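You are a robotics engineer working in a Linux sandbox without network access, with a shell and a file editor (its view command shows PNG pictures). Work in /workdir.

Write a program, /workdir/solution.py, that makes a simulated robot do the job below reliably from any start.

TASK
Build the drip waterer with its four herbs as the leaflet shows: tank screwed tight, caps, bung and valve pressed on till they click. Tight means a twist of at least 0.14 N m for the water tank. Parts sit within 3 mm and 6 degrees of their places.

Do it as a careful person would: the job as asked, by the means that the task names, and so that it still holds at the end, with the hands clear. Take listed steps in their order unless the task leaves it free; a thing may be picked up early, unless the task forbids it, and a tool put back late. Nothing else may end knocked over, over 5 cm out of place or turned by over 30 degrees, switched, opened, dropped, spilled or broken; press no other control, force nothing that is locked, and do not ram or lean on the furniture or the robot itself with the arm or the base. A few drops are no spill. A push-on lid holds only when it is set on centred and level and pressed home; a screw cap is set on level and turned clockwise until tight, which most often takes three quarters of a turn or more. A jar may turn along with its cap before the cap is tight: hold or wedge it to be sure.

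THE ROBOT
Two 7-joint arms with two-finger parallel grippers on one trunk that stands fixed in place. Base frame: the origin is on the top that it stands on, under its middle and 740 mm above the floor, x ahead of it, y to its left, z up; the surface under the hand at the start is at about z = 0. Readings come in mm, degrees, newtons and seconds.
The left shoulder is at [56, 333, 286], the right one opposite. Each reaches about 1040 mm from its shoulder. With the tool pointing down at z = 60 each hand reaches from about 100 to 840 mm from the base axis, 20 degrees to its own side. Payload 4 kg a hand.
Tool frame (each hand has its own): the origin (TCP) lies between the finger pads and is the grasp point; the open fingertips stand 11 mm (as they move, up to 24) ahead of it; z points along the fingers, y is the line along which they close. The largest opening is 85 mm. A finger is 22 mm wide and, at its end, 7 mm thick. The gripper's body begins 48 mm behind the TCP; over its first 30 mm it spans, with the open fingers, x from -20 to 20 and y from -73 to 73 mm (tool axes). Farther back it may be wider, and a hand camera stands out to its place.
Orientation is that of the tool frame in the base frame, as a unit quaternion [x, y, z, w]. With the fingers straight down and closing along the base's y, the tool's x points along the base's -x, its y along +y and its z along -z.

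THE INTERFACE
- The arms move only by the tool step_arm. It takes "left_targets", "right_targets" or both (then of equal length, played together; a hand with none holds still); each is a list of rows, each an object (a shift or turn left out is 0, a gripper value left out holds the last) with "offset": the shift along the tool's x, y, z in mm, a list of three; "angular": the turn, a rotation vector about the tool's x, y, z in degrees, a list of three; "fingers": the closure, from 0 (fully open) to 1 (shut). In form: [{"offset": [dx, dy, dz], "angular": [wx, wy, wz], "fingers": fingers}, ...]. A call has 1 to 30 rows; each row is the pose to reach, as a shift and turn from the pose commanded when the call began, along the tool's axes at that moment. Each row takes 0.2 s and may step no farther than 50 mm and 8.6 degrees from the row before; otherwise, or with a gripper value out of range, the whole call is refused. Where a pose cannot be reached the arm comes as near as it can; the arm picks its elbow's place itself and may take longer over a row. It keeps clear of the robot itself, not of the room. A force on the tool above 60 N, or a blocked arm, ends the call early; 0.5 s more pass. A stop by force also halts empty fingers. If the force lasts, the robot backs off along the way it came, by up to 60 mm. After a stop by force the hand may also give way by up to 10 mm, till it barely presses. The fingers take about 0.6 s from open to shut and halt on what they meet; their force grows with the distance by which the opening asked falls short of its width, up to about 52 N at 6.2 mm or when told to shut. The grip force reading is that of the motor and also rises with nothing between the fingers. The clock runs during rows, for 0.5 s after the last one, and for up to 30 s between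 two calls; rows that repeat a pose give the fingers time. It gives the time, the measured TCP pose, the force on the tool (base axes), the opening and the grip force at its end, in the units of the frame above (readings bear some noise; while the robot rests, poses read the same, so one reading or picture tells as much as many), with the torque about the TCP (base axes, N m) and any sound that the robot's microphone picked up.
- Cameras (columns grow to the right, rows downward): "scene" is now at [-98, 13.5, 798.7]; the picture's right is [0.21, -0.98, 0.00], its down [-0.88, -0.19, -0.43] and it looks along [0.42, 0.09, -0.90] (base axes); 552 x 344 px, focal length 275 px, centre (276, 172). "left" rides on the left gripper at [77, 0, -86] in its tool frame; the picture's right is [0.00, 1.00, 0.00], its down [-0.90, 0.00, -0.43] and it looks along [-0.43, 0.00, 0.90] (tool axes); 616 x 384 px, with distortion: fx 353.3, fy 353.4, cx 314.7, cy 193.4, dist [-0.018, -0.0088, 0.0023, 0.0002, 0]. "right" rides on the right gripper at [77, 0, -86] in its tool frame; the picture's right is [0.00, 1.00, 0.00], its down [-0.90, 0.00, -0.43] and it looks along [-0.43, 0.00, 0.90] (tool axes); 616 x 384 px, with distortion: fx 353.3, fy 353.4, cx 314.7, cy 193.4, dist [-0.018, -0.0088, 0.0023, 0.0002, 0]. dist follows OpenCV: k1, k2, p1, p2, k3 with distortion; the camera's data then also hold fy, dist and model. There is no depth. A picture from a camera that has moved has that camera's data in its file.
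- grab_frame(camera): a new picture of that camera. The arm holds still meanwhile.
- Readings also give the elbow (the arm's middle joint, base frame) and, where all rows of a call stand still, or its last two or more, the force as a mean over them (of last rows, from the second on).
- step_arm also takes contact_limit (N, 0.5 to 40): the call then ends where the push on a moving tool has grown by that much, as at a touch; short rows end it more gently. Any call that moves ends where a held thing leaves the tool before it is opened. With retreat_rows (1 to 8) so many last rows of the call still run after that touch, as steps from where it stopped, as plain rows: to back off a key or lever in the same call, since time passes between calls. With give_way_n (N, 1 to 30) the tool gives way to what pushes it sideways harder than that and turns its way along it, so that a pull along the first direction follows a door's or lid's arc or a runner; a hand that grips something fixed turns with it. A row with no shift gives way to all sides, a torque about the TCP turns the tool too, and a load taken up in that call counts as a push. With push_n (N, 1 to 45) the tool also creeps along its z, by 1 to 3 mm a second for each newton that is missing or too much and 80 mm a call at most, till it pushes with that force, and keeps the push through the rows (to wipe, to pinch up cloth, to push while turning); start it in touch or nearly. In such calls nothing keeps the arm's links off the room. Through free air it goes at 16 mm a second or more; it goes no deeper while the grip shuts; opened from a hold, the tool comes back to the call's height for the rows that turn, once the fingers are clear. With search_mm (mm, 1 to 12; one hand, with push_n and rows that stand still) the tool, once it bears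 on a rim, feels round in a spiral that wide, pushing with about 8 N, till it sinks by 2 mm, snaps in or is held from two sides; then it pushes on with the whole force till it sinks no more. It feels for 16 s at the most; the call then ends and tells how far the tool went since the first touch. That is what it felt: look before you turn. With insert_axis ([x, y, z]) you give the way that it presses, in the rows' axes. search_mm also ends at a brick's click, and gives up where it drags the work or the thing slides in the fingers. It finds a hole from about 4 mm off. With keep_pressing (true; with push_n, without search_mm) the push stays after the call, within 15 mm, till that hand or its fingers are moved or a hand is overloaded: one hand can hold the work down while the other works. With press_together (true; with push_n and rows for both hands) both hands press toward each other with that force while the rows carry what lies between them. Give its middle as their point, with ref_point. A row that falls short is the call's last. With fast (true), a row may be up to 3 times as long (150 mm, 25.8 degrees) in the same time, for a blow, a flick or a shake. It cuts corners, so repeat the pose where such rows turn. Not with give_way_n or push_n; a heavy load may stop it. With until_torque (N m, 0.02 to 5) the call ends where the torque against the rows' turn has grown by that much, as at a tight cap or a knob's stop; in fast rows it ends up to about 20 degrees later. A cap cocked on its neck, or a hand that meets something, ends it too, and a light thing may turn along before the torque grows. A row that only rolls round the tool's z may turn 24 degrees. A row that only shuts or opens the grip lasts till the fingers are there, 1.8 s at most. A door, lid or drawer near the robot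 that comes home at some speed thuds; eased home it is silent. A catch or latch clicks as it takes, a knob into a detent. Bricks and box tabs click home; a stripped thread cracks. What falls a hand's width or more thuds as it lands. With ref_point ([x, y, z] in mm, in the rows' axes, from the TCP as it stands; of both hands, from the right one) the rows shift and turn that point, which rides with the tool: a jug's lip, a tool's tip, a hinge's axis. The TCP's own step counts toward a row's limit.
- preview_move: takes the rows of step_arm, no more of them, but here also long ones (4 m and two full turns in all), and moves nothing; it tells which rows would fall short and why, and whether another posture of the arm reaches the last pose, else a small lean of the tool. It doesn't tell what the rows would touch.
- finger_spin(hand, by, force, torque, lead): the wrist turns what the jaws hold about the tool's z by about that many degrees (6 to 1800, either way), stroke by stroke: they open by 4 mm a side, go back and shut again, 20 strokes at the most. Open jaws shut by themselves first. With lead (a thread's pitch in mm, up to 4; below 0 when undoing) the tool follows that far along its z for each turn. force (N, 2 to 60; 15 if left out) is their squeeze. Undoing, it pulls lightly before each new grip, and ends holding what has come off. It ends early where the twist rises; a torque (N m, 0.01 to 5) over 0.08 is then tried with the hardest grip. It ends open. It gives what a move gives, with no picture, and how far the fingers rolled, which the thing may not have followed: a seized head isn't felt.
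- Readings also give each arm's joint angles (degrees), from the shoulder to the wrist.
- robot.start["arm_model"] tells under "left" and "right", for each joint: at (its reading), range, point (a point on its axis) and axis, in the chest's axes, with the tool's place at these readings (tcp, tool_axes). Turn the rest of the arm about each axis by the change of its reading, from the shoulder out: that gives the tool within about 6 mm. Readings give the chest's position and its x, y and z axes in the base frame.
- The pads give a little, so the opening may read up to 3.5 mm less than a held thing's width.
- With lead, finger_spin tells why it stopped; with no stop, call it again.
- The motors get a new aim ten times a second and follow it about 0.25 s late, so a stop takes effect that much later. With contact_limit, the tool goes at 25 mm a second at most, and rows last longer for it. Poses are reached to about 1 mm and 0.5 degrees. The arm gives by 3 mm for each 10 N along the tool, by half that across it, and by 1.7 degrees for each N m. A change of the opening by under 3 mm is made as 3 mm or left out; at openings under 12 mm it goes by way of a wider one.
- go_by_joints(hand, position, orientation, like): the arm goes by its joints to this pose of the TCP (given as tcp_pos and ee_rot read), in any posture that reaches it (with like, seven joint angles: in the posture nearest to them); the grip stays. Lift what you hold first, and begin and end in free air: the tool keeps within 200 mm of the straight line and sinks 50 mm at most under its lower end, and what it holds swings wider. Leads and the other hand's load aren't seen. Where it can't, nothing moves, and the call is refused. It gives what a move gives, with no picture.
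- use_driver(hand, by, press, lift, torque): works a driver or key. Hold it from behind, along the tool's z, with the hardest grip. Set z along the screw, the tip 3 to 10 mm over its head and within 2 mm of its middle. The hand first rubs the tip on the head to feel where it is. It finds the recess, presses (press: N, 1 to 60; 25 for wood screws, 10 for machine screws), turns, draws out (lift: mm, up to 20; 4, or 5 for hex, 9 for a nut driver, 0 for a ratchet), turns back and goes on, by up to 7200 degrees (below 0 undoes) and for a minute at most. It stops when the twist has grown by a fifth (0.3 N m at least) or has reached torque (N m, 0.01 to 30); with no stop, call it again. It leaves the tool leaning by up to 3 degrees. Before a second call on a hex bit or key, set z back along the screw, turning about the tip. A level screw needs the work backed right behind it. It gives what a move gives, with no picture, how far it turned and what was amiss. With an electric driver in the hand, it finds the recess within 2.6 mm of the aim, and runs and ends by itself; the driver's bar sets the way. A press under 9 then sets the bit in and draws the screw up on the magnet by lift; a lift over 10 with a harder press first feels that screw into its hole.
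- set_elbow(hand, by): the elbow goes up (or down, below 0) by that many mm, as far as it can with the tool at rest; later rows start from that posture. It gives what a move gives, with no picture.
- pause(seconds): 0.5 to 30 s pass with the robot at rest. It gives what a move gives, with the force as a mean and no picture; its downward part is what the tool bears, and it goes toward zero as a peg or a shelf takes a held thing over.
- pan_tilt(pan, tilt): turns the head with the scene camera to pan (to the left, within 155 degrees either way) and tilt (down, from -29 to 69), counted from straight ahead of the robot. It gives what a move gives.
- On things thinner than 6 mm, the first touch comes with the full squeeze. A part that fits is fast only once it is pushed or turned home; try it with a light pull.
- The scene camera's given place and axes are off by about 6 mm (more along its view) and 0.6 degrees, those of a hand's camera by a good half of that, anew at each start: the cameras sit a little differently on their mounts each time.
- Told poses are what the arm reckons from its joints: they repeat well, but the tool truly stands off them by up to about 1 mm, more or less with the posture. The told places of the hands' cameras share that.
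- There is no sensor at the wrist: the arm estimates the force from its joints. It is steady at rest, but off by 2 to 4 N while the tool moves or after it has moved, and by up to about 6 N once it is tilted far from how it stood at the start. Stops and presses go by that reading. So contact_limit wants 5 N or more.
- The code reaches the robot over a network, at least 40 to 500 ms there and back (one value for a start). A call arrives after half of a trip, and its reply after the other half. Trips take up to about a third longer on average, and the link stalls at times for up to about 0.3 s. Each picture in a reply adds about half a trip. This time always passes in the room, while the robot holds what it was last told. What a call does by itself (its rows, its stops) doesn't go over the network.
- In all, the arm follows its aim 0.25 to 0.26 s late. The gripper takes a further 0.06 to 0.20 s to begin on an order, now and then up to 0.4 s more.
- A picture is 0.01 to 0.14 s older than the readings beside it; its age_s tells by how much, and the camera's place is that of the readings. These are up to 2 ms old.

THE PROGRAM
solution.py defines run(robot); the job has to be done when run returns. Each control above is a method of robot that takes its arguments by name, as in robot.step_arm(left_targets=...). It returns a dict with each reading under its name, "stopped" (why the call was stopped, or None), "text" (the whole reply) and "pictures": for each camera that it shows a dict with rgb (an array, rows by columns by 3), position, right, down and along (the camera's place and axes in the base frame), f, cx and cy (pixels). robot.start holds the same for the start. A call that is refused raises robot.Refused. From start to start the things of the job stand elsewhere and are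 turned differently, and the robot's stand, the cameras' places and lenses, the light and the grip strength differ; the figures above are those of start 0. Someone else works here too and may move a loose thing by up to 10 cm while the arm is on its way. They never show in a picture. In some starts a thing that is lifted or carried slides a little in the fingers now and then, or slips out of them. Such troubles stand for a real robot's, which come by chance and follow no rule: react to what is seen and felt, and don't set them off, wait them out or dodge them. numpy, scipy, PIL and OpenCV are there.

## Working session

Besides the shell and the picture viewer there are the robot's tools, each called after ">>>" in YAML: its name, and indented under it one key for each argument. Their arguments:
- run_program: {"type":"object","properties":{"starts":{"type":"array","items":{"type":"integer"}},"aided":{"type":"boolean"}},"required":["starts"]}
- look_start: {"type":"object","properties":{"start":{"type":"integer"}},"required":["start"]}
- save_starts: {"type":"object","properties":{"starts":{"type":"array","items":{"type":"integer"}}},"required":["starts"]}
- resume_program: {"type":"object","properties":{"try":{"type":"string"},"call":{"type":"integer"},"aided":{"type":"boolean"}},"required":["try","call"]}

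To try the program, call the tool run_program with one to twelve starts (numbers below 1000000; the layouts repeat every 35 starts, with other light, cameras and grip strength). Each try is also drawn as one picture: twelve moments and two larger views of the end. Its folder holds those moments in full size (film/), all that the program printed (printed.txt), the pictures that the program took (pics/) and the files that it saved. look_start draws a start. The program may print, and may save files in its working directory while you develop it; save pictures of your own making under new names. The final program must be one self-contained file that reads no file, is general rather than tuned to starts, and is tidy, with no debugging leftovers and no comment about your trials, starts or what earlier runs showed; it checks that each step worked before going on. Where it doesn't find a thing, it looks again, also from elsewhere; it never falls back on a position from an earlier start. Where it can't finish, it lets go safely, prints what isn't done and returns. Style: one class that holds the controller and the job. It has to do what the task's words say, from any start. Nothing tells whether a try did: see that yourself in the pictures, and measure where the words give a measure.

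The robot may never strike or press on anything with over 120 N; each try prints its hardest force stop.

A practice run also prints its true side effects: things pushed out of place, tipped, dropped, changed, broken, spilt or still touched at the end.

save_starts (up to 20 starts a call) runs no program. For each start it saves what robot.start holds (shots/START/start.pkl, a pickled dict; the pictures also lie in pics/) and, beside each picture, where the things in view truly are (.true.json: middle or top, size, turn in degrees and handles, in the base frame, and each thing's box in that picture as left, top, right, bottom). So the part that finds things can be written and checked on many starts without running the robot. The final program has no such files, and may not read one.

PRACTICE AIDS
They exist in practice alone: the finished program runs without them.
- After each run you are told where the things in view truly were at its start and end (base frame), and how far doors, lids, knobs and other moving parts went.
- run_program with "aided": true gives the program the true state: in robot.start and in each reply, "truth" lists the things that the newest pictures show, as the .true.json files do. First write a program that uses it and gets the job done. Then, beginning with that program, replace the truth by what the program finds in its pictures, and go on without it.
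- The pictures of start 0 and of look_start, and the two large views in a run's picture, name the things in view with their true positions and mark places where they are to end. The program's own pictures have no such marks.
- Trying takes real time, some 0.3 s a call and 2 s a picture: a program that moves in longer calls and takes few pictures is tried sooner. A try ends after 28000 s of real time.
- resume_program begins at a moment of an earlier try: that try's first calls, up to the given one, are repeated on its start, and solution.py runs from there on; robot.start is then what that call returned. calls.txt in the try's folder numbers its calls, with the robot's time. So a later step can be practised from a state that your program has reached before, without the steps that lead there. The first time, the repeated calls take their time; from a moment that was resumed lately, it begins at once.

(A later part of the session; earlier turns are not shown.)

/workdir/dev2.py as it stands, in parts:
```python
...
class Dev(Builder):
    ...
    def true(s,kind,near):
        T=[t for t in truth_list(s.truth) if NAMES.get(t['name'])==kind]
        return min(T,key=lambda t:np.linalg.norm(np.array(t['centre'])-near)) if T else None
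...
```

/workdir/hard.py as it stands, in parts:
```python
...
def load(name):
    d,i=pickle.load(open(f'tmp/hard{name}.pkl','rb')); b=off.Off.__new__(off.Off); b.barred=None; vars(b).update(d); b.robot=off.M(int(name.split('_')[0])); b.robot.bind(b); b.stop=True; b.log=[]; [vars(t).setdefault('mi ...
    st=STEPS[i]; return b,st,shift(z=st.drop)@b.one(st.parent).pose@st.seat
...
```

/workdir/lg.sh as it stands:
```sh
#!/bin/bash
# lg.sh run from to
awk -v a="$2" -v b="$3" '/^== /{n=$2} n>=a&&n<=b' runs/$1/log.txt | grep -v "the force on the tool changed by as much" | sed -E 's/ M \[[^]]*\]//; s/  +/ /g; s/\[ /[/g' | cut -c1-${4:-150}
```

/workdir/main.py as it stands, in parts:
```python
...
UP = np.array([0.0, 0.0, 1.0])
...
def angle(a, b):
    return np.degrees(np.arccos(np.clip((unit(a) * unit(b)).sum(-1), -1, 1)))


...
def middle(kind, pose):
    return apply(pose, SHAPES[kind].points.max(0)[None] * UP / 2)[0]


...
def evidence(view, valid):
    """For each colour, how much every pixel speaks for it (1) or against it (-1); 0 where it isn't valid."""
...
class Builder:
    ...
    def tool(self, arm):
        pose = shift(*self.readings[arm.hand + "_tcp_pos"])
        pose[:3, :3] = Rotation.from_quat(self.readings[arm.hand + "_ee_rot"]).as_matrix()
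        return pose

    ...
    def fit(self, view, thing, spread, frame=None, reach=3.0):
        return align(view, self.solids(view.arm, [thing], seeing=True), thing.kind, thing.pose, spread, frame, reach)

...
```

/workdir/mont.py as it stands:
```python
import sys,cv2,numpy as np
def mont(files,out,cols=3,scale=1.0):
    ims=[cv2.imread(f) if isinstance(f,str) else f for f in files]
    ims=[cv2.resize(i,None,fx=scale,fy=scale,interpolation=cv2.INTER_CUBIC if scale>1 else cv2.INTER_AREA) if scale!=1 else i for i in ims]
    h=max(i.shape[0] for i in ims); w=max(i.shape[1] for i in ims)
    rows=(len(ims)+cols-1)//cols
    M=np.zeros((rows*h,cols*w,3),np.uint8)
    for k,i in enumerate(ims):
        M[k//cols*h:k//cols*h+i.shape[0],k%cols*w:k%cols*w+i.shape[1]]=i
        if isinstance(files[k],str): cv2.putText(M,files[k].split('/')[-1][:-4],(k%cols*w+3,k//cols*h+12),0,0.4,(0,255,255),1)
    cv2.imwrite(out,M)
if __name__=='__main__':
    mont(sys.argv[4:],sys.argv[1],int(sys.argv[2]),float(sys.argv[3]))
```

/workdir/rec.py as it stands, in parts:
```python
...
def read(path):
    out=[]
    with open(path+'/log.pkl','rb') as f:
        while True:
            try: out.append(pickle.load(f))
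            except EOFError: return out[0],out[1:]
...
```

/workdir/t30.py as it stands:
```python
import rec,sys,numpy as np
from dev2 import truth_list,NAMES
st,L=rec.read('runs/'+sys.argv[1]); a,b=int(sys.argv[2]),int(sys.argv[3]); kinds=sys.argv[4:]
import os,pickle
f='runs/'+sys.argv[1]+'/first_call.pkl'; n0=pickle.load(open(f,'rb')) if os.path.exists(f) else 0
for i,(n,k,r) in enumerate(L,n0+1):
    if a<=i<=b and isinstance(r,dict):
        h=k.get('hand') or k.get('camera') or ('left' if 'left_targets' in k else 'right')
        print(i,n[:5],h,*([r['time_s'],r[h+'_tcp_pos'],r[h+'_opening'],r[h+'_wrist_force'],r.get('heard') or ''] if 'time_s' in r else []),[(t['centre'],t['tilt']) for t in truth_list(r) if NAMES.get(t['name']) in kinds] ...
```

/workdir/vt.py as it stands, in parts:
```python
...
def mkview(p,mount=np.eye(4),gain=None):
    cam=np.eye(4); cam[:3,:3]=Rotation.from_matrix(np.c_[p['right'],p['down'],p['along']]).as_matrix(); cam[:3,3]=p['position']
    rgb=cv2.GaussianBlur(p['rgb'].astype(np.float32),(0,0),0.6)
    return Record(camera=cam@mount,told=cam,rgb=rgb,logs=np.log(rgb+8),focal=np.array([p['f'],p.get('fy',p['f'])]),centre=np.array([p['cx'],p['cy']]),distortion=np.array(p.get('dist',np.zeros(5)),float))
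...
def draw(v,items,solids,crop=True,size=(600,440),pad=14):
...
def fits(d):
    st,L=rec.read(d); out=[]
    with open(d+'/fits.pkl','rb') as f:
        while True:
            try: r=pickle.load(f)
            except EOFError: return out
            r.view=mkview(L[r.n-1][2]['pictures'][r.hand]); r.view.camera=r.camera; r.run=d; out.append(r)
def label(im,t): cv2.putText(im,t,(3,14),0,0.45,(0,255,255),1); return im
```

```bash
cd /workdir && ./lg.sh 031_start19 18 18 170 | head -40; python3 mont.py tmp/a.png 3 0.7 runs/031_start8/pics/00[24]_scene.png runs/031_start8/pics/0[0-9][0-9]_right.png runs/031_start8/pics/0[12][0-9]_left.png; ls runs/031_start8/pics
```

```text
== 18 valve call 526 t 989.4 cpu 103
 pick left valve [481.3 -251. 8.7] ('to', array([275. , -112.5, 8.7]), array([1., 0., 0.]))
 [536] confirm valve sup 0.98 n 41 ch [-0.4 0.3 0. 0. 0. 1.9] at [479.4 -250.6 8.7] err None None
 picked True o 18.0 tilt 15
 [544] fit_held valve sup 1.00 n 28 ch [0. -0.2 -0.3 -0. 0.1 0.1] at [287.2 -112.7 58.5] err None None
 [544] held valve slide [-0. -0.2 -0.3 -0. 0.1 0.1] err None None
 pick left valve [287.5 -112.5 8.7] seated
 picked False o 84.8 tilt 30
 pick left valve [288.9 -111.1 8.7] seated
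 picked False o 84.8 tilt 30
 pick left valve [289.4 -110.5 8.7] seated
 picked False o 84.8 tilt 30
 pick left valve [289. -111.2 8.7] seated
 picked False o 84.8 tilt 30
 pick left valve [289.2 -110.3 8.7] seated
 picked False o 84.8 tilt 30
 pick left valve [289.2 -110.8 8.7] seated
 picked False o 84.8 tilt 30
 pick left valve [289.2 -110.2 8.7] seated
 picked False o 84.8 tilt 30
 pick left valve [289.7 -111.3 8.7] seated
 picked False o 84.8 tilt 30
 pick left valve [289.2 -111. 8.7] seated
 picked False o 84.8 tilt 30
Trying again, as no valve could be picked up.
== 18 valve call 598 t 1140.9 cpu 142
 pick left valve [289.3 -111.3 8.7] seated
 picked False o 84.8 tilt 30
 pick left valve [289. -111.6 8.7] seated
 [617] confirm valve sup 0.89 n 37 ch [-0.2 -0.1 0. 0. 0. -0.6] at [288.2 -110. 8.7] err None None
 picked True o 17.5 tilt 30
 [627] fit_held valve sup 0.52 n 29 ch [-0.4 -0. -0.2 -0. -0.3 -0. ] at [223.1 142.3 349.1] err None None
 [627] held valve slide [-12.6 0.1 9.9 -0. 22.3 -0. ] err None None
 [627] locate lid sup 0.83 n 18 ch [1.1 1.6 -0. -2.3 1.8 0. ] at [223.9 143.6 302. ] err [-0.1 0.6 3. ] (-171.0, 0)
 left -1.5 | t 1198.7 left [236.8, 157.1, 350.0] F [2.1, -1.4, 3.8] o 17.5
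 pressed 20 | t 1202.4 left [237.5, 156.6, 348.2] F [1.2, 0.3, 17.3] o 17.5
 pressed 27 | t 1204.2 left [237.7, 156.7, 339.1] F [3.7, -1.3, 15.8] o 17.5
 pressed 34 | t 1206.1 left [238.3, 155.8, 338.4] F [2.0, -0.3, 33.3] o 17.5
 eased | t 1207.9 left [237.2, 156.6, 339.0] F [3.0, -0.7, 6.1] o 17.5
 [635] heard: thud
000_left.json
000_left.png
000_right.json
000_right.png
000_scene.json
000_scene.png
002_scene.json
002_scene.png
004_scene.json
004_scene.png
019_right.json
019_right.png
023_right.json
023_right.png
027_right.json
027_right.png[ WARN:0@0.059] global loadsave.cpp:275 findDecoder imread_('runs/031_start8/pics/0[12][0-9]_left.png'): can't open/read file: check file path/integrity
Traceback (most recent call last):
  File "/workdir/mont.py", line 13, in <module>
    mont(sys.argv[4:],sys.argv[1],int(sys.argv[2]),float(sys.argv[3]))
    ~~~~^^^^^^^^^^^^^^^^^^^^^^^^^^^^^^^^^^^^^^^^^^^^^^^^^^^^^^^^^^^^^^
  File "/workdir/mont.py", line 4, in mont
    ims=[cv2.resize(i,None,fx=scale,fy=scale,interpolation=cv2.INTER_CUBIC if scale>1 else cv2.INTER_AREA) if scale!=1 else i for i in ims]
         ~~~~~~~~~~^^^^^^^^^^^^^^^^^^^^^^^^^^^^^^^^^^^^^^^^^^^^^^^^^^^^^^^^^^^^^^^^^^^^^^^^^^^^^^^^^^^^^^^
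cv2.error: OpenCV(4.12.0) /io/opencv/modules/imgproc/src/resize.cpp:4208: error: (-215:Assertion failed) !ssize.empty() in function 'resize'
```

```bash
cd /workdir && cat > ph.py <<'EOF'
"""ph.py run:n,n ... : draws held fits (stayed in cyan, best slid) into tmp/a.png"""
from vt import *
import sys
ims=[]
for a in sys.argv[1:]:
    run,sel=a.split(':'); sel=sel.split(','); F=[r for r in fits('runs/'+run) if r.who=='fit_held']
    for n in sorted({r.n for r in F if str(r.n) in sel or r.kind in sel}):
        G=[r for r in F if r.n==n]; best=max(G[1:],key=lambda r:r.fit.support)
        for r,pose,t in ((G[0],G[0].pose,'prior'),(G[0],G[0].fit.pose,'stay %.2f'%G[0].fit.support),(best,best.fit.pose,'slid %.2f'%best.fit.support)):
            ims.append(label(draw(r.view,[(r.kind,pose)],r.solids,size=(260,260),pad=35),f'{run[4:]} {r.n} {t}'))
mont(ims[:24],'tmp/a.png',min(6,len(ims)))
EOF
python3 ph.py 031_start1:valve 031_start19:544,627 031_start14:289,293,297
```

```text
(no output)
```

View /workdir/tmp/a.png

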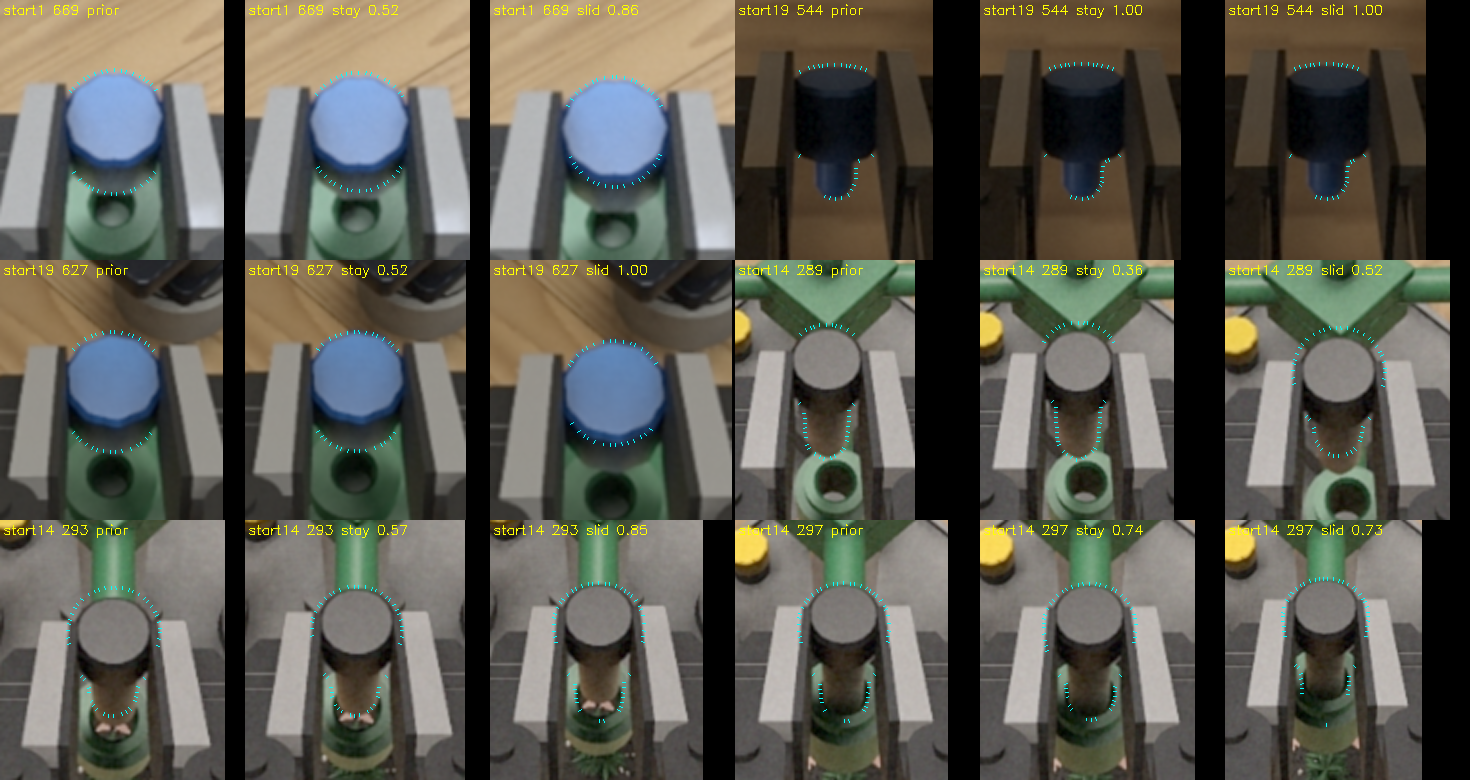

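```bash
cd /workdir && cat > t44.py <<'EOF'
from main import *
import glob,pickle,sys
np.set_printoptions(precision=1,suppress=True,linewidth=200)
for d in sorted(glob.glob('runs/'+sys.argv[1])):
    try: f=open(d+'/fits.pkl','rb')
    except: continue
    R=[]
    while True:
        try: R.append(pickle.load(f))
        except EOFError: break
    F=[r for r in R if r.who=='fit_held' and r.spread[0]<1]; T=[r for r in F if r.true and np.linalg.norm(middle(r.kind,r.pose)-r.true['centre'])<25]
    out=[]
    for r in T:
        e=r.tool[:3,:3].T@(r.true['centre']-middle(r.kind,r.pose)); tilt=angle(r.pose[:3,2],UP)
        if np.linalg.norm(e)>2.6 or abs(tilt-r.true['tilt'])>2.5: out.append(f"{r.n} {r.kind} {e} {tilt:.0f}/{r.true['tilt']}")
    print(d[5:],len(F),len(T),out)
EOF
python3 t44.py '0[123]*' | cut -c1-400
```

```text
Traceback (most recent call last):
  File "/workdir/t44.py", line 11, in <module>
    F=[r for r in R if r.who=='fit_held' and r.spread[0]<1]; T=[r for r in F if r.true and np.linalg.norm(middle(r.kind,r.pose)-r.true['centre'])<25]
                       ^^^^^
AttributeError: 'types.SimpleNamespace' object has no attribute 'who'
```

```bash
cd /workdir && sed -i "s/if r.who=='fit_held' and/if getattr(r,'who','')=='fit_held' and/" t44.py && python3 t44.py '0[123]*' | cut -c1-400;  python3 mont.py tmp/a.png 3 0.7 runs/031_start8/pics/00[24]_scene.png runs/031_start8/pics/0[12][0-9]_right.png
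```

```text
013_start2 0 0 []
014_start0 0 0 []
014_start19 0 0 []
014_start2 0 0 []
015_start1 0 0 []
015_start5 0 0 []
017_start0 0 0 []
017_start2 0 0 []
017_start5 0 0 []
018_start0 18 14 ['272 dripper [-0.   0.2 -2.8] 2/1', '292 dripper [-2.8  0.4 -0. ] 89/85', '307 dripper [ 4.8 -1.6 -5.3] 1/2', '323 cap [ 6.  -2.  -6.6] 5/0', '363 cap [-7.6 -2.1  6.8] 1/0']
018_start2 13 11 ['185 post [ 1.7 -0.1 -3. ] 0/0']
018_start5 7 6 []
019_start0 0 0 []
021_start0 18 13 ['165 post [ 3.5 -0.2  0. ] 0/0']
021_start2 17 14 ['167 herb [-0.6 -0.4  0.6] 0/3']
024_start0 5 2 []
031_start1 23 18 ['308 herb [-0.7 -0.2  1.2] 0/11', '374 cross [ 5.6 -0.2  0.5] 0/2']
031_start12 0 0 []
031_start14 11 10 ['293 dripper [-8.4  0.1  9.8] 0/6', '297 dripper [-10.4   0.2  16.2] 0/5', '301 dripper [-11.3  -1.   14.9] 5/16']
031_start19 21 15 []
031_start5 1 0 []
031_start8 0 0 []
```

View /workdir/tmp/a.png

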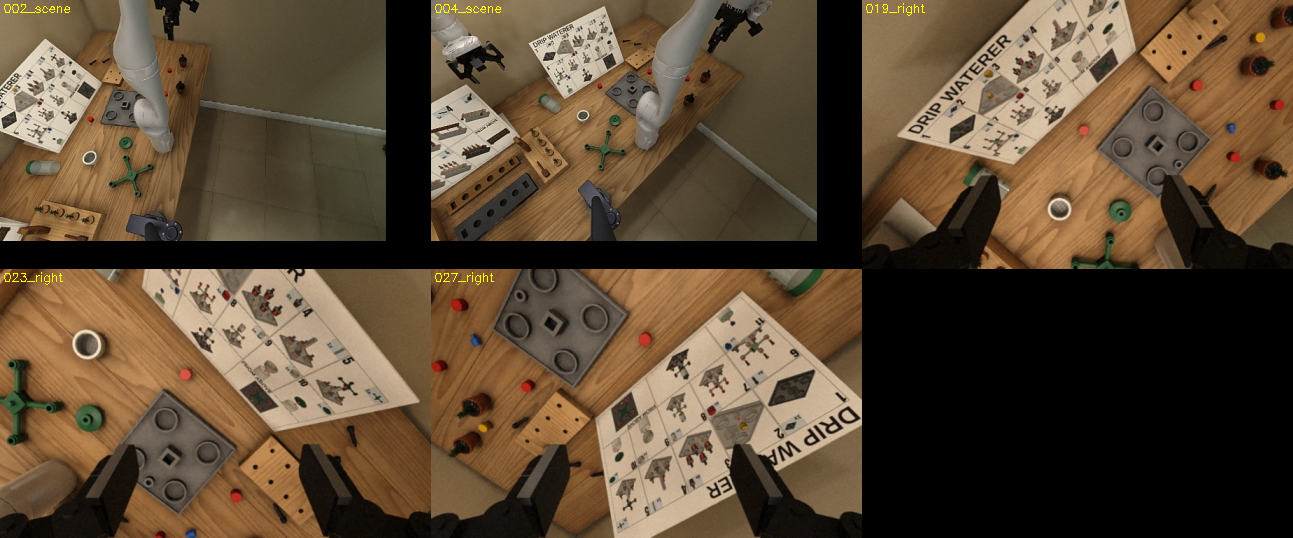

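```bash
cd /workdir && grep -n "held \(herb\|cross\)" runs/031_start1/log.txt | cut -c1-140; python3 t30.py 031_start1 296 312 herb | cut -c1-220;  python3 t30.py 031_start1 360 376 cross | cut -c1-160; cat > t45.py <<'EOF'
from vt import *
st,L=rec.read('runs/031_start8'); ims=[]
for n,k,r in L:
    if n=='grab_frame' and k['camera']!='scene':
        v=mkview(r['pictures']['right']); w=(v.logs@np.float32([0.55,0.28,-0.83])); t=v.logs@np.float32([0.83,-1.38,0.55])
        m=evidence(v,np.ones(w.shape,bool))
        ims+=[cv2.applyColorMap(np.uint8(np.clip(w*255,0,255)),cv2.COLORMAP_JET),cv2.cvtColor(np.uint8(127+127*m['paper']),8),cv2.cvtColor(np.uint8(127+127*m['plate']),8)]
        print(np.percentile(w,[5,25,50,75,95]))
mont(ims,'tmp/a.png',3,0.7)
EOF
python3 t45.py
```

```text
23:  [172] fit_held herb sup 0.75 n 175 ch [-0.2  0.1  0.4  0.2  1.3  0. ] at [392.9 140.2  90.7] err [-0.1  0.2 -0.3] (-167.0, 0)
24:  [172] held herb slide [-0.3  0.1  0.4  0.2  1.3  0. ] err [-0.1  0.2 -0.3] 0
32:  [196] fit_held herb sup 0.75 n 169 ch [ 0.   0.   0.3 -0.   1.3  0. ] at [413.4  25.4  91.5] err [ 0.4 -0.6 -0.5] (-117.0, 0)
33:  [196] held herb slide [-0.2 -0.   0.3 -0.   1.3  0. ] err [ 0.4 -0.6 -0.5] 0
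43:  [216] fit_held herb sup 0.83 n 96 ch [-0.4  0.4 -0.1 -0.1  1.7  0.1] at [298.6   7.   92. ] err [-0.4 -0.  -0. ] (70.0, 0)
44:  [216] held herb slide [-0.6  0.4 -0.1 -0.1  1.7  0.1] err [-0.4 -0.  -0. ] 0
52:  [284] fit_held herb sup 0.53 n 218 ch [-0.2  0.  -0.5  0.  -0.2 -0.1] at [280.5 120.5  92.1] err [-0.5 -0.5  0.1] (-154.0, 0)
53:  [284] held herb slide [-0.2  0.  -0.5  0.  -0.2 -0.1] err [-0.5 -0.5  0.1] 0
57:  [293] fit_held herb sup 0.47 n 218 ch [ 0.1 -0.  -0.   0.  -0.2 -0.1] at [277.8 122.1  92.3] err [-0.2  0.1  0.3] (-154.0, 0)
58:  [293] held herb slide [  2.6  -0.1  -0.9  -0.  -10.7  -0.1] err [-0.2  0.1  1.9] 0
62:  [308] fit_held herb sup 0.71 n 196 ch [-0.2  0.1  0.3  0.1  0.3 -0. ] at [ 182.4 -107.6   91. ] err [0.4 0.4 1. ] (-88.0, 11)
63:  [308] held herb slide [-0.2  0.1  0.3  0.1  0.3 -0. ] err [0.4 0.4 1. ] 11
69:  [336] fit_held herb sup 0.77 n 169 ch [-0.5 -0.   0.6  0.1  1.3  0. ] at [281.  120.1  91.7] err [-0.   1.1 -0.3] (-64.0, 0)
70:  [336] held herb slide [-0.7 -0.   0.6  0.1  1.3  0. ] err [-0.   1.1 -0.3] 0
88:  [374] fit_held cross sup 0.84 n 344 ch [ 5.5 -0.   1.4  0.3 -0.8 -0.4] at [341.   72.2 207.1] err [-0.   0.2 -0.9] (10.0, 2)
89:  [374] held cross slide [ 5.6  0.   1.4  0.3 -0.8 -0.4] err [-0.   0.2 -0.9] 2
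296 go_by right 575.2 [370.3, 56.4, 325.2] 49.2 [-1.7, -0.3, 0.4]  [([300.0, 7.0, 58.0], 0), ([369.0, 59.0, 317.0], 22), ([394.0, 140.0, 58.0], 0), ([414.0, 26.0, 58.0], 0)]
297 go_by right 577.0 [345.5, 26.7, 435.2] 49.2 [-2.0, -0.5, 0.3]  [([300.0, 7.0, 58.0], 0), ([346.0, 29.0, 427.0], 27), ([394.0, 140.0, 58.0], 0), ([414.0, 26.0, 58.0], 0)]
298 grab_ right [([300.0, 7.0, 58.0], 0), ([346.0, 29.0, 427.0], 27), ([394.0, 140.0, 58.0], 0), ([414.0, 26.0, 58.0], 0)]
299 go_by right 582.1 [325.7, 54.2, 418.9] 49.2 [0.6, 0.6, 0.2]  [([300.0, 7.0, 58.0], 0), ([326.0, 55.0, 411.0], 35), ([394.0, 140.0, 58.0], 0), ([414.0, 26.0, 58.0], 0)]
300 go_by right 585.9 [297.1, 74.2, 435.1] 49.2 [-0.1, -1.1, 0.0]  [([300.0, 7.0, 58.0], 0), ([299.0, 74.0, 427.0], 27), ([394.0, 140.0, 58.0], 0), ([414.0, 26.0, 58.0], 0)]
301 grab_ right [([300.0, 7.0, 58.0], 0), ([299.0, 74.0, 427.0], 27), ([394.0, 140.0, 58.0], 0), ([414.0, 26.0, 58.0], 0)]
302 go_by right 590.4 [280.3, 34.4, 424.8] 49.2 [-1.1, 0.3, -1.6]  [([300.0, 7.0, 58.0], 0), ([282.0, 34.0, 417.0], 33), ([394.0, 140.0, 58.0], 0), ([414.0, 26.0, 58.0], 0)]
303 go_by right 593.4 [269.3, -8.9, 422.6] 49.2 [0.2, 0.8, -0.2]  [([300.0, 7.0, 58.0], 0), ([271.0, -8.0, 415.0], 45), ([394.0, 140.0, 58.0], 0), ([414.0, 26.0, 58.0], 0)]
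304 grab_ right [([300.0, 7.0, 58.0], 0), ([271.0, -8.0, 415.0], 45), ([394.0, 140.0, 58.0], 0), ([414.0, 26.0, 58.0], 0)]
305 go_by right 596.9 [243.7, -55.0, 266.6] 49.2 [-1.7, 0.9, -0.9]  [([300.0, 7.0, 58.0], 0), ([241.0, -57.0, 259.0], 22), ([394.0, 140.0, 58.0], 0), ([414.0, 26.0, 58.0], 0)]
306 go_by right 599.1 [201.9, -89.4, 173.8] 49.2 [-1.8, 1.9, -2.6]  [([300.0, 7.0, 58.0], 0), ([197.0, -92.0, 168.0], 14), ([394.0, 140.0, 58.0], 0), ([414.0, 26.0, 58.0], 0)]
307 go_by right 601.2 [188.2, -106.1, 94.7] 49.2 [-2.1, 0.1, -1.8]  [([300.0, 7.0, 58.0], 0), ([182.0, -108.0, 90.0], 11), ([394.0, 140.0, 58.0], 0), ([414.0, 26.0, 58.0], 0)]
308 grab_ right [([300.0, 7.0, 58.0], 0), ([182.0, -108.0, 90.0], 11), ([394.0, 140.0, 58.0], 0), ([414.0, 26.0, 58.0], 0)]
309 step_ right 605.6 [187.6, -106.2, 49.2] 49.2 [-2.9, 1.4, 0.2]  [([300.0, 7.0, 58.0], 0), ([182.0, -108.0, 44.0], 10), ([394.0, 140.0, 58.0], 0), ([414.0, 26.0, 58.0], 0)]
310 step_ right 607.2 [187.6, -106.2, 49.1] 64.8 [-3.1, 1.7, -0.5]  [([300.0, 7.0, 58.0], 0), ([175.0, -110.0, 42.0], 0), ([394.0, 140.0, 58.0], 0), ([414.0, 26.0, 58.0], 0)]
311 step_ right 609.6 [188.5, -105.5, 143.8] 64.8 [-3.3, 0.2, -3.3]  [([300.0, 7.0, 58.0], 0), ([175.0, -110.0, 42.0], 0), ([394.0, 140.0, 58.0], 0), ([414.0, 26.0, 58.0], 0)]
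312 go_by right 611.3 [258.5, -109.4, 163.3] 64.8 [-1.7, 1.8, -1.5]  [([300.0, 7.0, 58.0], 0), ([175.0, -110.0, 42.0], 0), ([394.0, 140.0, 58.0], 0), ([414.0, 26.0, 58.0], 0)]
360 go_by left 701.6 [348.2, 73.7, 265.8] 34.8 [0.4, -0.6, -0.6]  [([254.0, 324.0, 21.0], 0)]
361 go_by left 703.5 [344.7, 155.7, 217.4] 34.8 [-0.2, 0.1, -1.1]  [([254.0, 324.0, 21.0], 0)]
362 go_by left 705.4 [317.0, 239.2, 172.3] 34.8 [-0.2, 0.2, -1.2]  [([254.0, 324.0, 21.0], 0)]
363 go_by left 707.3 [264.3, 317.8, 133.3] 34.8 [-1.5, -0.4, -0.8]  [([254.0, 324.0, 21.0], 0)]
364 step_ left 709.0 [264.2, 317.9, 133.0] 85.2 [-1.6, -0.5, -0.8]  [([254.0, 324.0, 21.0], 0)]
365 grab_ left [([254.0, 324.0, 21.0], 0)]
366 step_ left 711.9 [260.7, 319.8, 113.7] 53.2 [-0.2, 0.2, -1.2]  [([254.0, 324.0, 21.0], 0)]
367 step_ left 715.8 [252.4, 324.7, 39.0] 53.2 [-0.4, 0.2, -0.2]  [([254.0, 324.0, 21.0], 0)]
368 step_ left 717.6 [253.1, 324.8, 40.5] 38.0 [1.0, -1.4, 1.6]  [([249.0, 327.0, 22.0], 2)]
369 step_ left 719.8 [263.0, 318.8, 132.4] 38.0 [0.2, -0.5, -2.2]  [([259.0, 321.0, 114.0], 1)]
370 go_by left 721.6 [288.5, 255.7, 168.3] 38.0 [-0.2, -0.9, -2.0]  [([283.0, 258.0, 150.0], 5)]
371 go_by left 723.4 [319.1, 171.8, 212.2] 38.0 [0.5, -1.0, -1.2]  [([313.0, 173.0, 194.0], 5)]
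372 go_by left 725.3 [345.3, 73.1, 277.1] 38.0 [-0.5, -0.1, -1.4]  [([341.0, 72.0, 258.0], 2)]
373 go_by left 726.8 [345.1, 72.9, 226.5] 38.0 [-0.9, -0.3, -2.1]  [([341.0, 72.0, 208.0], 2)]
374 grab_ left [([341.0, 72.0, 208.0], 2)]
375 step_ left 730.9 [351.2, 74.6, 211.0] 38.0 [0.2, -0.2, -1.2]  [([346.0, 74.0, 192.0], 1)]
376 step_ left 733.4 [350.1, 74.5, 187.7] 38.0 [-0.3, 0.2, 0.5]  [([345.0, 74.0, 169.0], 1)]
[0.17 0.25 0.45 0.6  0.69]
[0.16 0.22 0.47 0.6  0.69]
[0.16 0.2  0.36 0.61 0.7 ]
```

View /workdir/tmp/a.png

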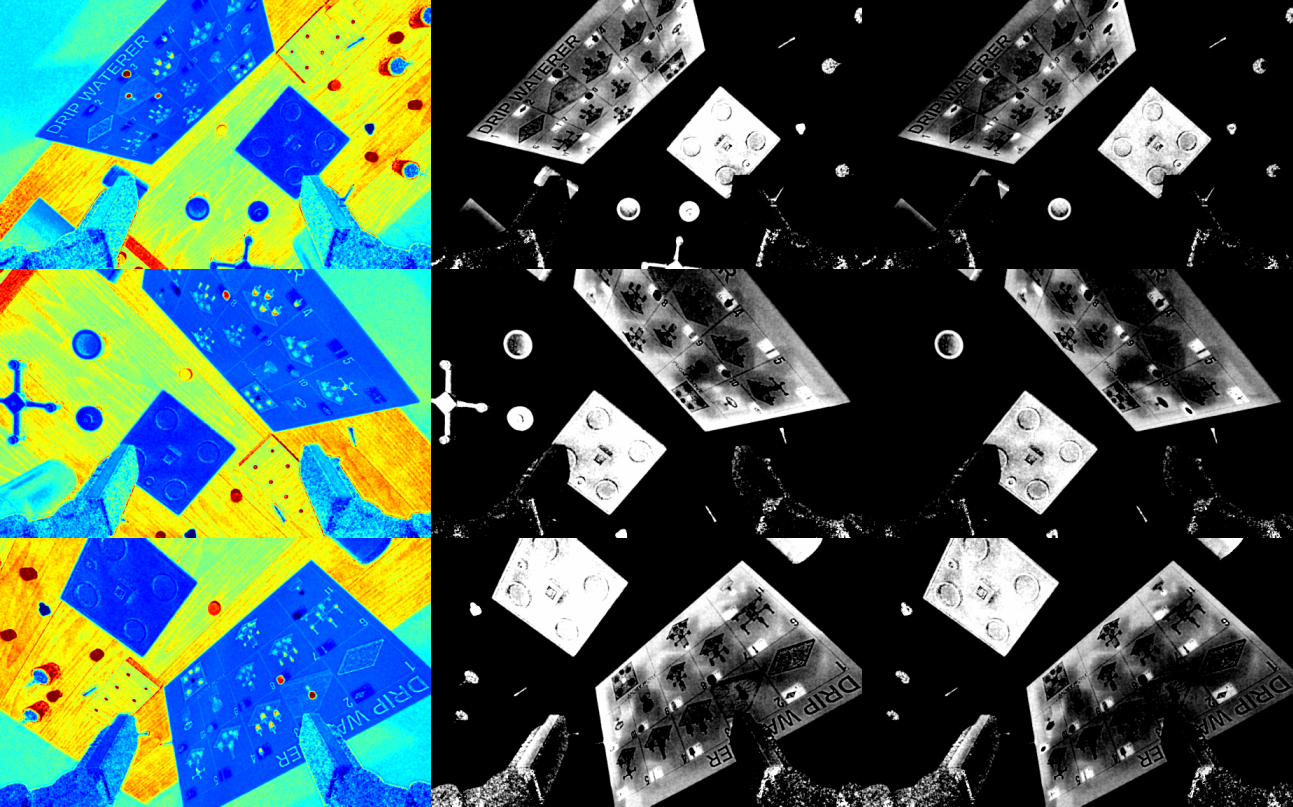

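```bash
cd /workdir && ./lg.sh 031_start1 3 4 170 | head -40; python3 - <<'EOF'
import rec,cv2
from mont import mont
st,L=rec.read('runs/031_start19'); ims=[]
for i,(n,k,r) in enumerate(L,1):
    if n=='grab_frame' and 545<i<562: ims.append(cv2.putText(r['pictures'][k['camera']]['rgb'][...,::-1].copy(),str(i),(5,15),0,.5,(0,255,255)))
ims=ims[:2]
st,L=rec.read('runs/031_start1')
for i in (284,293,298,304): n,k,r=L[i-1]; ims.append(cv2.putText(r['pictures'][k['camera']]['rgb'][...,::-1].copy(),str(i),(5,15),0,.5,(0,255,255)))
mont(ims,'tmp/a.png',3,0.8)
EOF
```

```text
== 3 herb call 201 t 386.3 cpu 39
 pick right herb [156.3 -101.1 41.5] seated
 picked False o 85.0 tilt 0
 pick right herb [96.7 -175. 41.5] seated
 [209] confirm herb sup 0.78 n 138 ch [-0.7 -0.3 0. 0. 0. 0. ] at [96.2 -173.2 41.5] err [-0.8 -0.2 -0.5] (151.0, 0)
 picked True o 49.6 tilt 30
 [216] fit_held herb sup 0.83 n 96 ch [-0.4 0.4 -0.1 -0.1 1.7 0.1] at [298.6 7. 92. ] err [-0.4 -0. -0. ] (70.0, 0)
 [216] held herb slide [-0.6 0.4 -0.1 -0.1 1.7 0.1] err [-0.4 -0. -0. ] 0
 [216] locate base sup 0.85 n 476 ch [-0.4 -0.8 -0.1 0. 0. 0.6] at [347.3 73.2 21.9] err [0.3 0.2 -0.1] (-80.0, 0)
 left 0.4 | t 425.5 right [303.7, 5.1, 64.8] F [-2.3, -0.5, 5.0] o 49.6
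 [221] sits herb sup 0.85 n 117 ch [-1.4 0.8 0.1 0.6 -0.5 0. ] at [298.7 6.9 57.6] err [-1.3 -0.1 -0.4] (71.0, 0)
== 4 herb call 221 t 430.4 cpu 44
 pick right herb [27.2 -233.5 41.5] seated
 [275] confirm herb sup 0.88 n 148 ch [-0.3 -0.7 0. 0. 0. 0. ] at [29.7 -231.6 41.5] err [-0.3 -0.6 -0.5] (-59.0, 0)
 picked True o 49.2 tilt 45
 [284] fit_held herb sup 0.53 n 218 ch [-0.2 0. -0.5 0. -0.2 -0.1] at [280.5 120.5 92.1] err [-0.5 -0.5 0.1] (-154.0, 0)
 [284] held herb slide [-0.2 0. -0.5 0. -0.2 -0.1] err [-0.5 -0.5 0.1] 0
 [284] locate base sup 0.17 n 2 ch [-0.7 0.2 0. 0. 0. 0.1] at [346.6 73.4 22. ] err [-0.4 0.4 0. ] (-80.0, 0)
 [289] find_again base sup 0.81 n 262 ch [0.5 1. 0. 0. 0. -0.2] at [345.3 74.2 22. ] err [-1.7 1.2 0. ] (-80.0, 0)
== 4 herb call 289 t 561.1 cpu 63
 [293] fit_held herb sup 0.47 n 218 ch [0.1 -0. -0. 0. -0.2 -0.1] at [277.8 122.1 92.3] err [-0.2 0.1 0.3] (-154.0, 0)
 [293] held herb slide [2.6 -0.1 -0.9 -0. -10.7 -0.1] err [-0.2 0.1 1.9] 0
 [293] locate base sup 0.00 n 0 ch [0. 0. 0. 0. 0. 0.] at [345.3 74.2 22. ] err [-1.7 1.2 0. ] (-80.0, 0)
 [304] find_again base sup 0.83 n 200 ch [0.4 0.4 0. 0. 0. -0. ] at [348.2 72. 22. ] err [1.2 -1. 0. ] (-80.0, 0)
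== 4 herb call 304 t 593.4 cpu 67
 [308] fit_held herb sup 0.71 n 196 ch [-0.2 0.1 0.3 0.1 0.3 -0. ] at [182.4 -107.6 91. ] err [0.4 0.4 1. ] (-88.0, 11)
 [308] held herb slide [-0.2 0.1 0.3 0.1 0.3 -0. ] err [0.4 0.4 1. ] 11
== 4 herb call 311 t 609.6 cpu 68
 pick left herb [182.5 -107.5 41.5] seated
 [328] confirm herb sup 0.54 n 128 ch [-0.6 0.8 0. 0. 0. 0. ] at [174.3 -109.5 41.5] err [-0.7 0.5 -0.5] (-88.0, 0)
 picked True o 49.6 tilt 0
 [336] fit_held herb sup 0.77 n 169 ch [-0.5 -0. 0.6 0.1 1.3 0. ] at [281. 120.1 91.7] err [-0. 1.1 -0.3] (-64.0, 0)
 [336] held herb slide [-0.7 -0. 0.6 0.1 1.3 0. ] err [-0. 1.1 -0.3] 0
 [336] locate base sup 0.78 n 360 ch [-1. 1.6 -0.5 0. 0. 0.4] at [347.2 73.6 21.5] err [0.2 0.6 -0.5] (-80.0, 0)
 left -0.2 | t 659.7 left [279.7, 119.6, 66.5] F [0.2, 0.2, 0.0] o 49.6
 [341] sits herb sup 0.93 n 124 ch [-0.3 1.6 -1.4 -1.1 -0. 0. ] at [279.6 122.2 56.1] err [-0.4 1.2 -1.9] (-63.0, 0)
```

View /workdir/tmp/a.png

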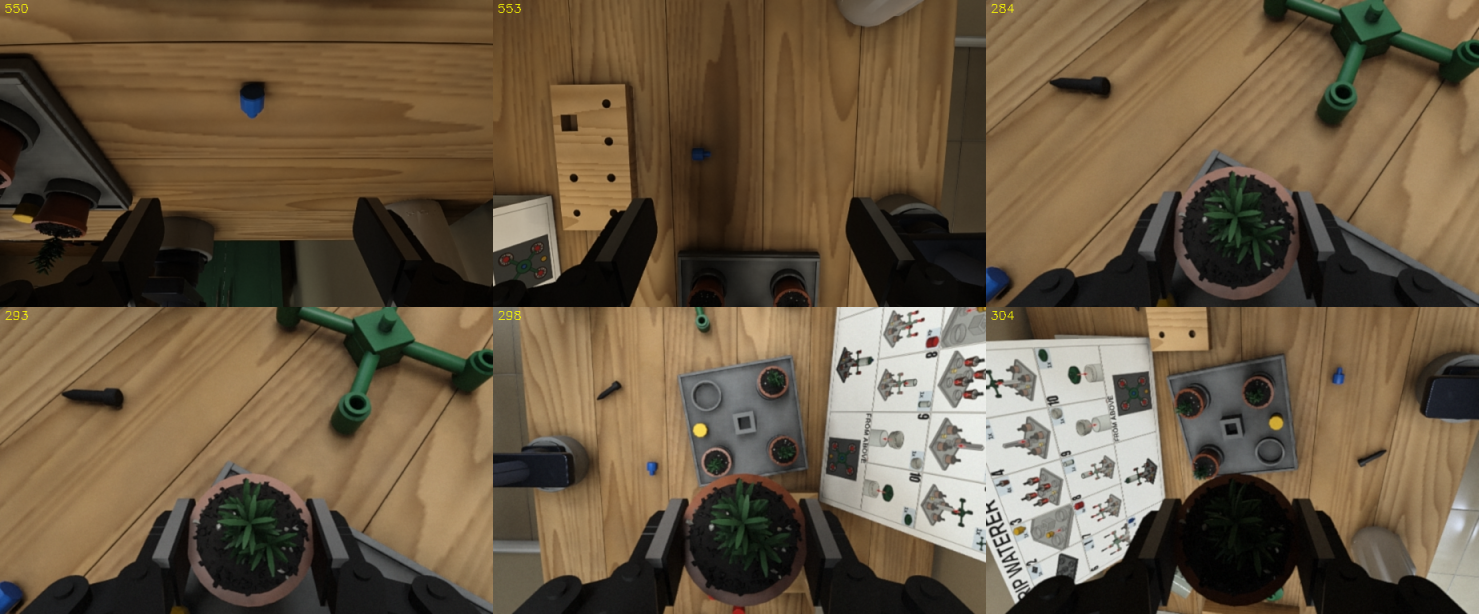

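```bash
cd /workdir && cat lib0.py | head -30; cat aided.py | head -30; cat > t46.py <<'EOF'
from vt import *
import glob
for d in sorted(glob.glob('runs/01[26]*')+glob.glob('runs/031*')):
    try: st,L=rec.read(d)
    except Exception as e: continue
    for n,k,r in L:
        if n=='grab_frame' and k['camera']!='scene': break
    else: continue
    v=mkview(r['pictures'][k['camera']]); w=(v.logs@np.float32([0.55,0.28,-0.83])); t=v.logs@np.float32([0.83,-1.38,0.55]); l=v.logs[...,1]
    plain=np.abs(t)<0.14; u=np.percentile(w[plain],80); paper=plain&(w<u-0.25)&(l>np.percentile(l,60))
    print(d[5:],'usual %.2f'%u,'paper',np.percentile(w[paper],[10,50,90]) if paper.any() else None,paper.sum(),np.histogram(w[plain],np.arange(-.2,.81,.1))[0]//1000)
EOF
python3 t46.py; python3 - <<'EOF'
import rec
st,L=rec.read('runs/031_start19'); p=L[549][2]['pictures']['left']['rgb']; print(p[104:146:4,315])
EOF
```

```text
import numpy as np, cv2, pickle
from scipy.spatial.transform import Rotation as Rot
def ray(p,u,v):
    K=np.array([[p['f'],0,p['cx']],[0,p.get('fy',p['f']),p['cy']],[0,0,1.]])
    d=np.array(p.get('dist',np.zeros(5)),float)
    q=cv2.undistortPoints(np.array([[[u,v]]],float),K,d)[0,0]
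    r=q[0]*np.array(p['right'])+q[1]*np.array(p['down'])+np.array(p['along'])
    return r/np.linalg.norm(r)
def hit(p,u,v,z=0):
    r=ray(p,u,v); o=np.array(p['position']); return o+r*(z-o[2])/r[2]
def load(s): return pickle.load(open(f'/workdir/shots/{s}/start.pkl','rb'))
def proj(p,X):
    X=np.asarray(X,float)-np.array(p['position'])
    x=X@np.array(p['right']);y=X@np.array(p['down']);z=X@np.array(p['along'])
    x=x/z;y=y/z
    k1,k2,p1,p2,k3=p.get('dist',np.zeros(5))
    r2=x*x+y*y; g=1+k1*r2+k2*r2*r2
    return np.stack([p['f']*(x*g+2*p1*x*y+p2*(r2+2*x*x))+p['cx'],p.get('fy',p['f'])*(y*g+p1*(r2+2*y*y)+2*p2*x*y)+p['cy']],-1)
def ortho(p,x0,x1,y0,y1,res,z=0):
    xs=np.arange(x1,x0,-res);ys=np.arange(y1,y0,-res)
    X=np.stack(list(np.meshgrid(xs,ys,indexing='ij'))+[np.full((len(xs),len(ys)),z)],-1)
    uv=proj(p,X).astype(np.float32)
    return cv2.remap(p['rgb'][...,::-1],uv[...,0],uv[...,1],cv2.INTER_CUBIC)
def plane(p,O,ex,ey,u0,u1,v0,v1,res,grid=10,gam=0.6):
    us=np.arange(u0,u1,res);vs=np.arange(v0,v1,res)
    X=np.array(O,float)+us[None,:,None]*np.array(ex,float)+vs[:,None,None]*np.array(ey,float)
    uv=proj(p,X).astype(np.float32)
    im=cv2.remap(np.ascontiguousarray(p['rgb'][...,::-1]),uv[...,0],uv[...,1],cv2.INTER_CUBIC)
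    im=(255*(im/255.)**gam).astype('uint8')
    if grid:
"""dev: truth-fed stand-in for the survey"""
from main import *
from rec import Rec
import pickle
np.set_printoptions(precision=1,suppress=True,linewidth=200)
NAMES={'waterer base':'base','square post':'post','pipe cross':'cross','potted herb':'herb','dripper':'dripper','tank strainer':'strainer','tank lid':'lid','dripper cap':'cap','water tank':'tank','drain bung':'bung','air valve':'valve'}
def truth_list(r):
    T=r.get('truth') or []
    return T['things'] if isinstance(T,dict) else T
def tpose(t):
    k=NAMES[t['name']]; yaw=t['yaw']+(90 if k=='base' else -90 if t['tilt']>45 else 0)
    return k,resting(k,t['tilt'],yaw,*t['centre'][:2],level=4 if k=='post' else 0)
class Aided(Builder):
    def absorb(s):
        for t in truth_list(s.truth):
            if t['name'] not in NAMES or t['foot_top_z'][0]>8: continue
            k,p=tpose(t); c=middle(k,p)
            same=[x for x in s.things if x.kind==k and (SHAPES[k].count<=1 or np.linalg.norm((middle(k,x.pose)-c)[:2])<20)]
            if not same and len([x for x in s.things if x.kind==k])<max(SHAPES[k].count,1): s.add(k,p,'fixed' if k=='base' else 'loose')
    def picture(s,arm=None):
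        rr=s.robot; box={}
        class P:
            def grab_frame(_,camera): box['r']=rr.grab_frame(camera=camera); return box['r']
        s.robot=P(); v=Builder.picture(s,arm); s.robot=rr; s.truth=box['r']; v.n=rr.n; return v
    def fit(s,view,thing,spread,frame=None,reach=3.0):
        f=Builder.fit(s,view,thing,spread,frame,reach)
        if not hasattr(s,'ff'): s.ff=open('fits.pkl','wb')
        pickle.dump(Record(n=view.n,kind=thing.kind,state=thing.state,pose=thing.pose,spread=spread,frame=frame,reach=reach,fit=f,solids=s.solids(view.arm,[thing],seeing=True),camera=view.camera,hand=view.arm.hand,tool=s.tool(view.arm),opening=s.opening(view.arm),true=s.true(thing.kind,middle(thing.kind,thing.pose))),s.ff); s.ff.flush()
        return f
    def setup(s):
012_start0 usual 0.45 paper [-0.    0.05  0.19] 27346 [ 1  6 30 12 33 52 79 12  0  0]
012_start19 usual 0.56 paper [0.08 0.14 0.19] 21295 [ 0  0  9 25  9 32 44 90 15  0]
012_start29 usual 0.53 paper [0.03 0.26 0.28] 25408 [ 0  0 27 14 39 24 50 68  6  0]
012_start3 usual 0.49 paper [0.   0.01 0.07] 5663 [ 0  1 28  7 44 24 86 36  1  0]
012_start32 usual 0.63 paper [0.16 0.19 0.3 ] 34811 [ 0  0  0 49 27 14  6 40 81  6]
012_start8 usual 0.64 paper [0.12 0.3  0.39] 14050 [ 0  0  1 11 12 30 37 50 76  9]
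016_start11 usual 0.62 paper [0.1  0.13 0.35] 49139 [ 0  2  6 58 12 17 22 48 58  5]
016_start16 usual 0.62 paper [0.13 0.15 0.27] 20272 [ 0  2  4 23 13 25 41 58 54  8]
016_start17 usual 0.53 paper [0.06 0.25 0.27] 38851 [ 0  0 26 14 40 18 51 67  9  0]
016_start31 usual 0.43 paper [-0.03  0.02  0.16] 10205 [ 0  8  9 26 47 65 71  3  0  0]
016_start4 usual 0.56 paper [0.05 0.08 0.24] 7921 [ 0  0  8  9 14 51 38 92 13  1]
016_start6 usual 0.53 paper [0.03 0.15 0.23] 6344 [ 0  0  5 13 21 47 61 76  5  0]
016_start7 usual 0.53 paper [0.04 0.08 0.27] 38170 [ 0  0 34 14 38 23 44 65  8  0]
016_start9 usual 0.62 paper [0.12 0.17 0.3 ] 12857 [ 0  2  0 22 11 18 41 67 55 10]
031_start1 usual 0.47 paper [0.07 0.09 0.11] 53970 [ 0  0 63 28 40 24 52 22  0  0]
031_start12 usual 0.53 paper [0.12 0.13 0.16] 50339 [ 0  0 17 71 14 48 21 45 11  0]
031_start14 usual 0.53 paper [0.09 0.11 0.13] 61989 [ 0  0 33 63 10 20 36 55  8  0]
031_start19 usual 0.52 paper [0.11 0.12 0.14] 51957 [ 0  0 16 68 15 16 45 56  6  1]
031_start5 usual 0.43 paper [0.03 0.05 0.08] 47691 [ 0 10 63 19 28 37 53 10  1  0]
031_start8 usual 0.61 paper [0.18 0.2  0.35] 48733 [ 0  0  0 35 29 36 22 51 45  6]
[[ 14  11   8]
 [  7   9  10]
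 [ 11  12  15]
 [ 12  14  16]
 [ 10  13  16]
 [ 16  31  56]
 [ 31  69 125]
 [ 25  66 125]
 [ 25  67 127]
 [ 24  66 125]
 [ 23  64 123]]
```

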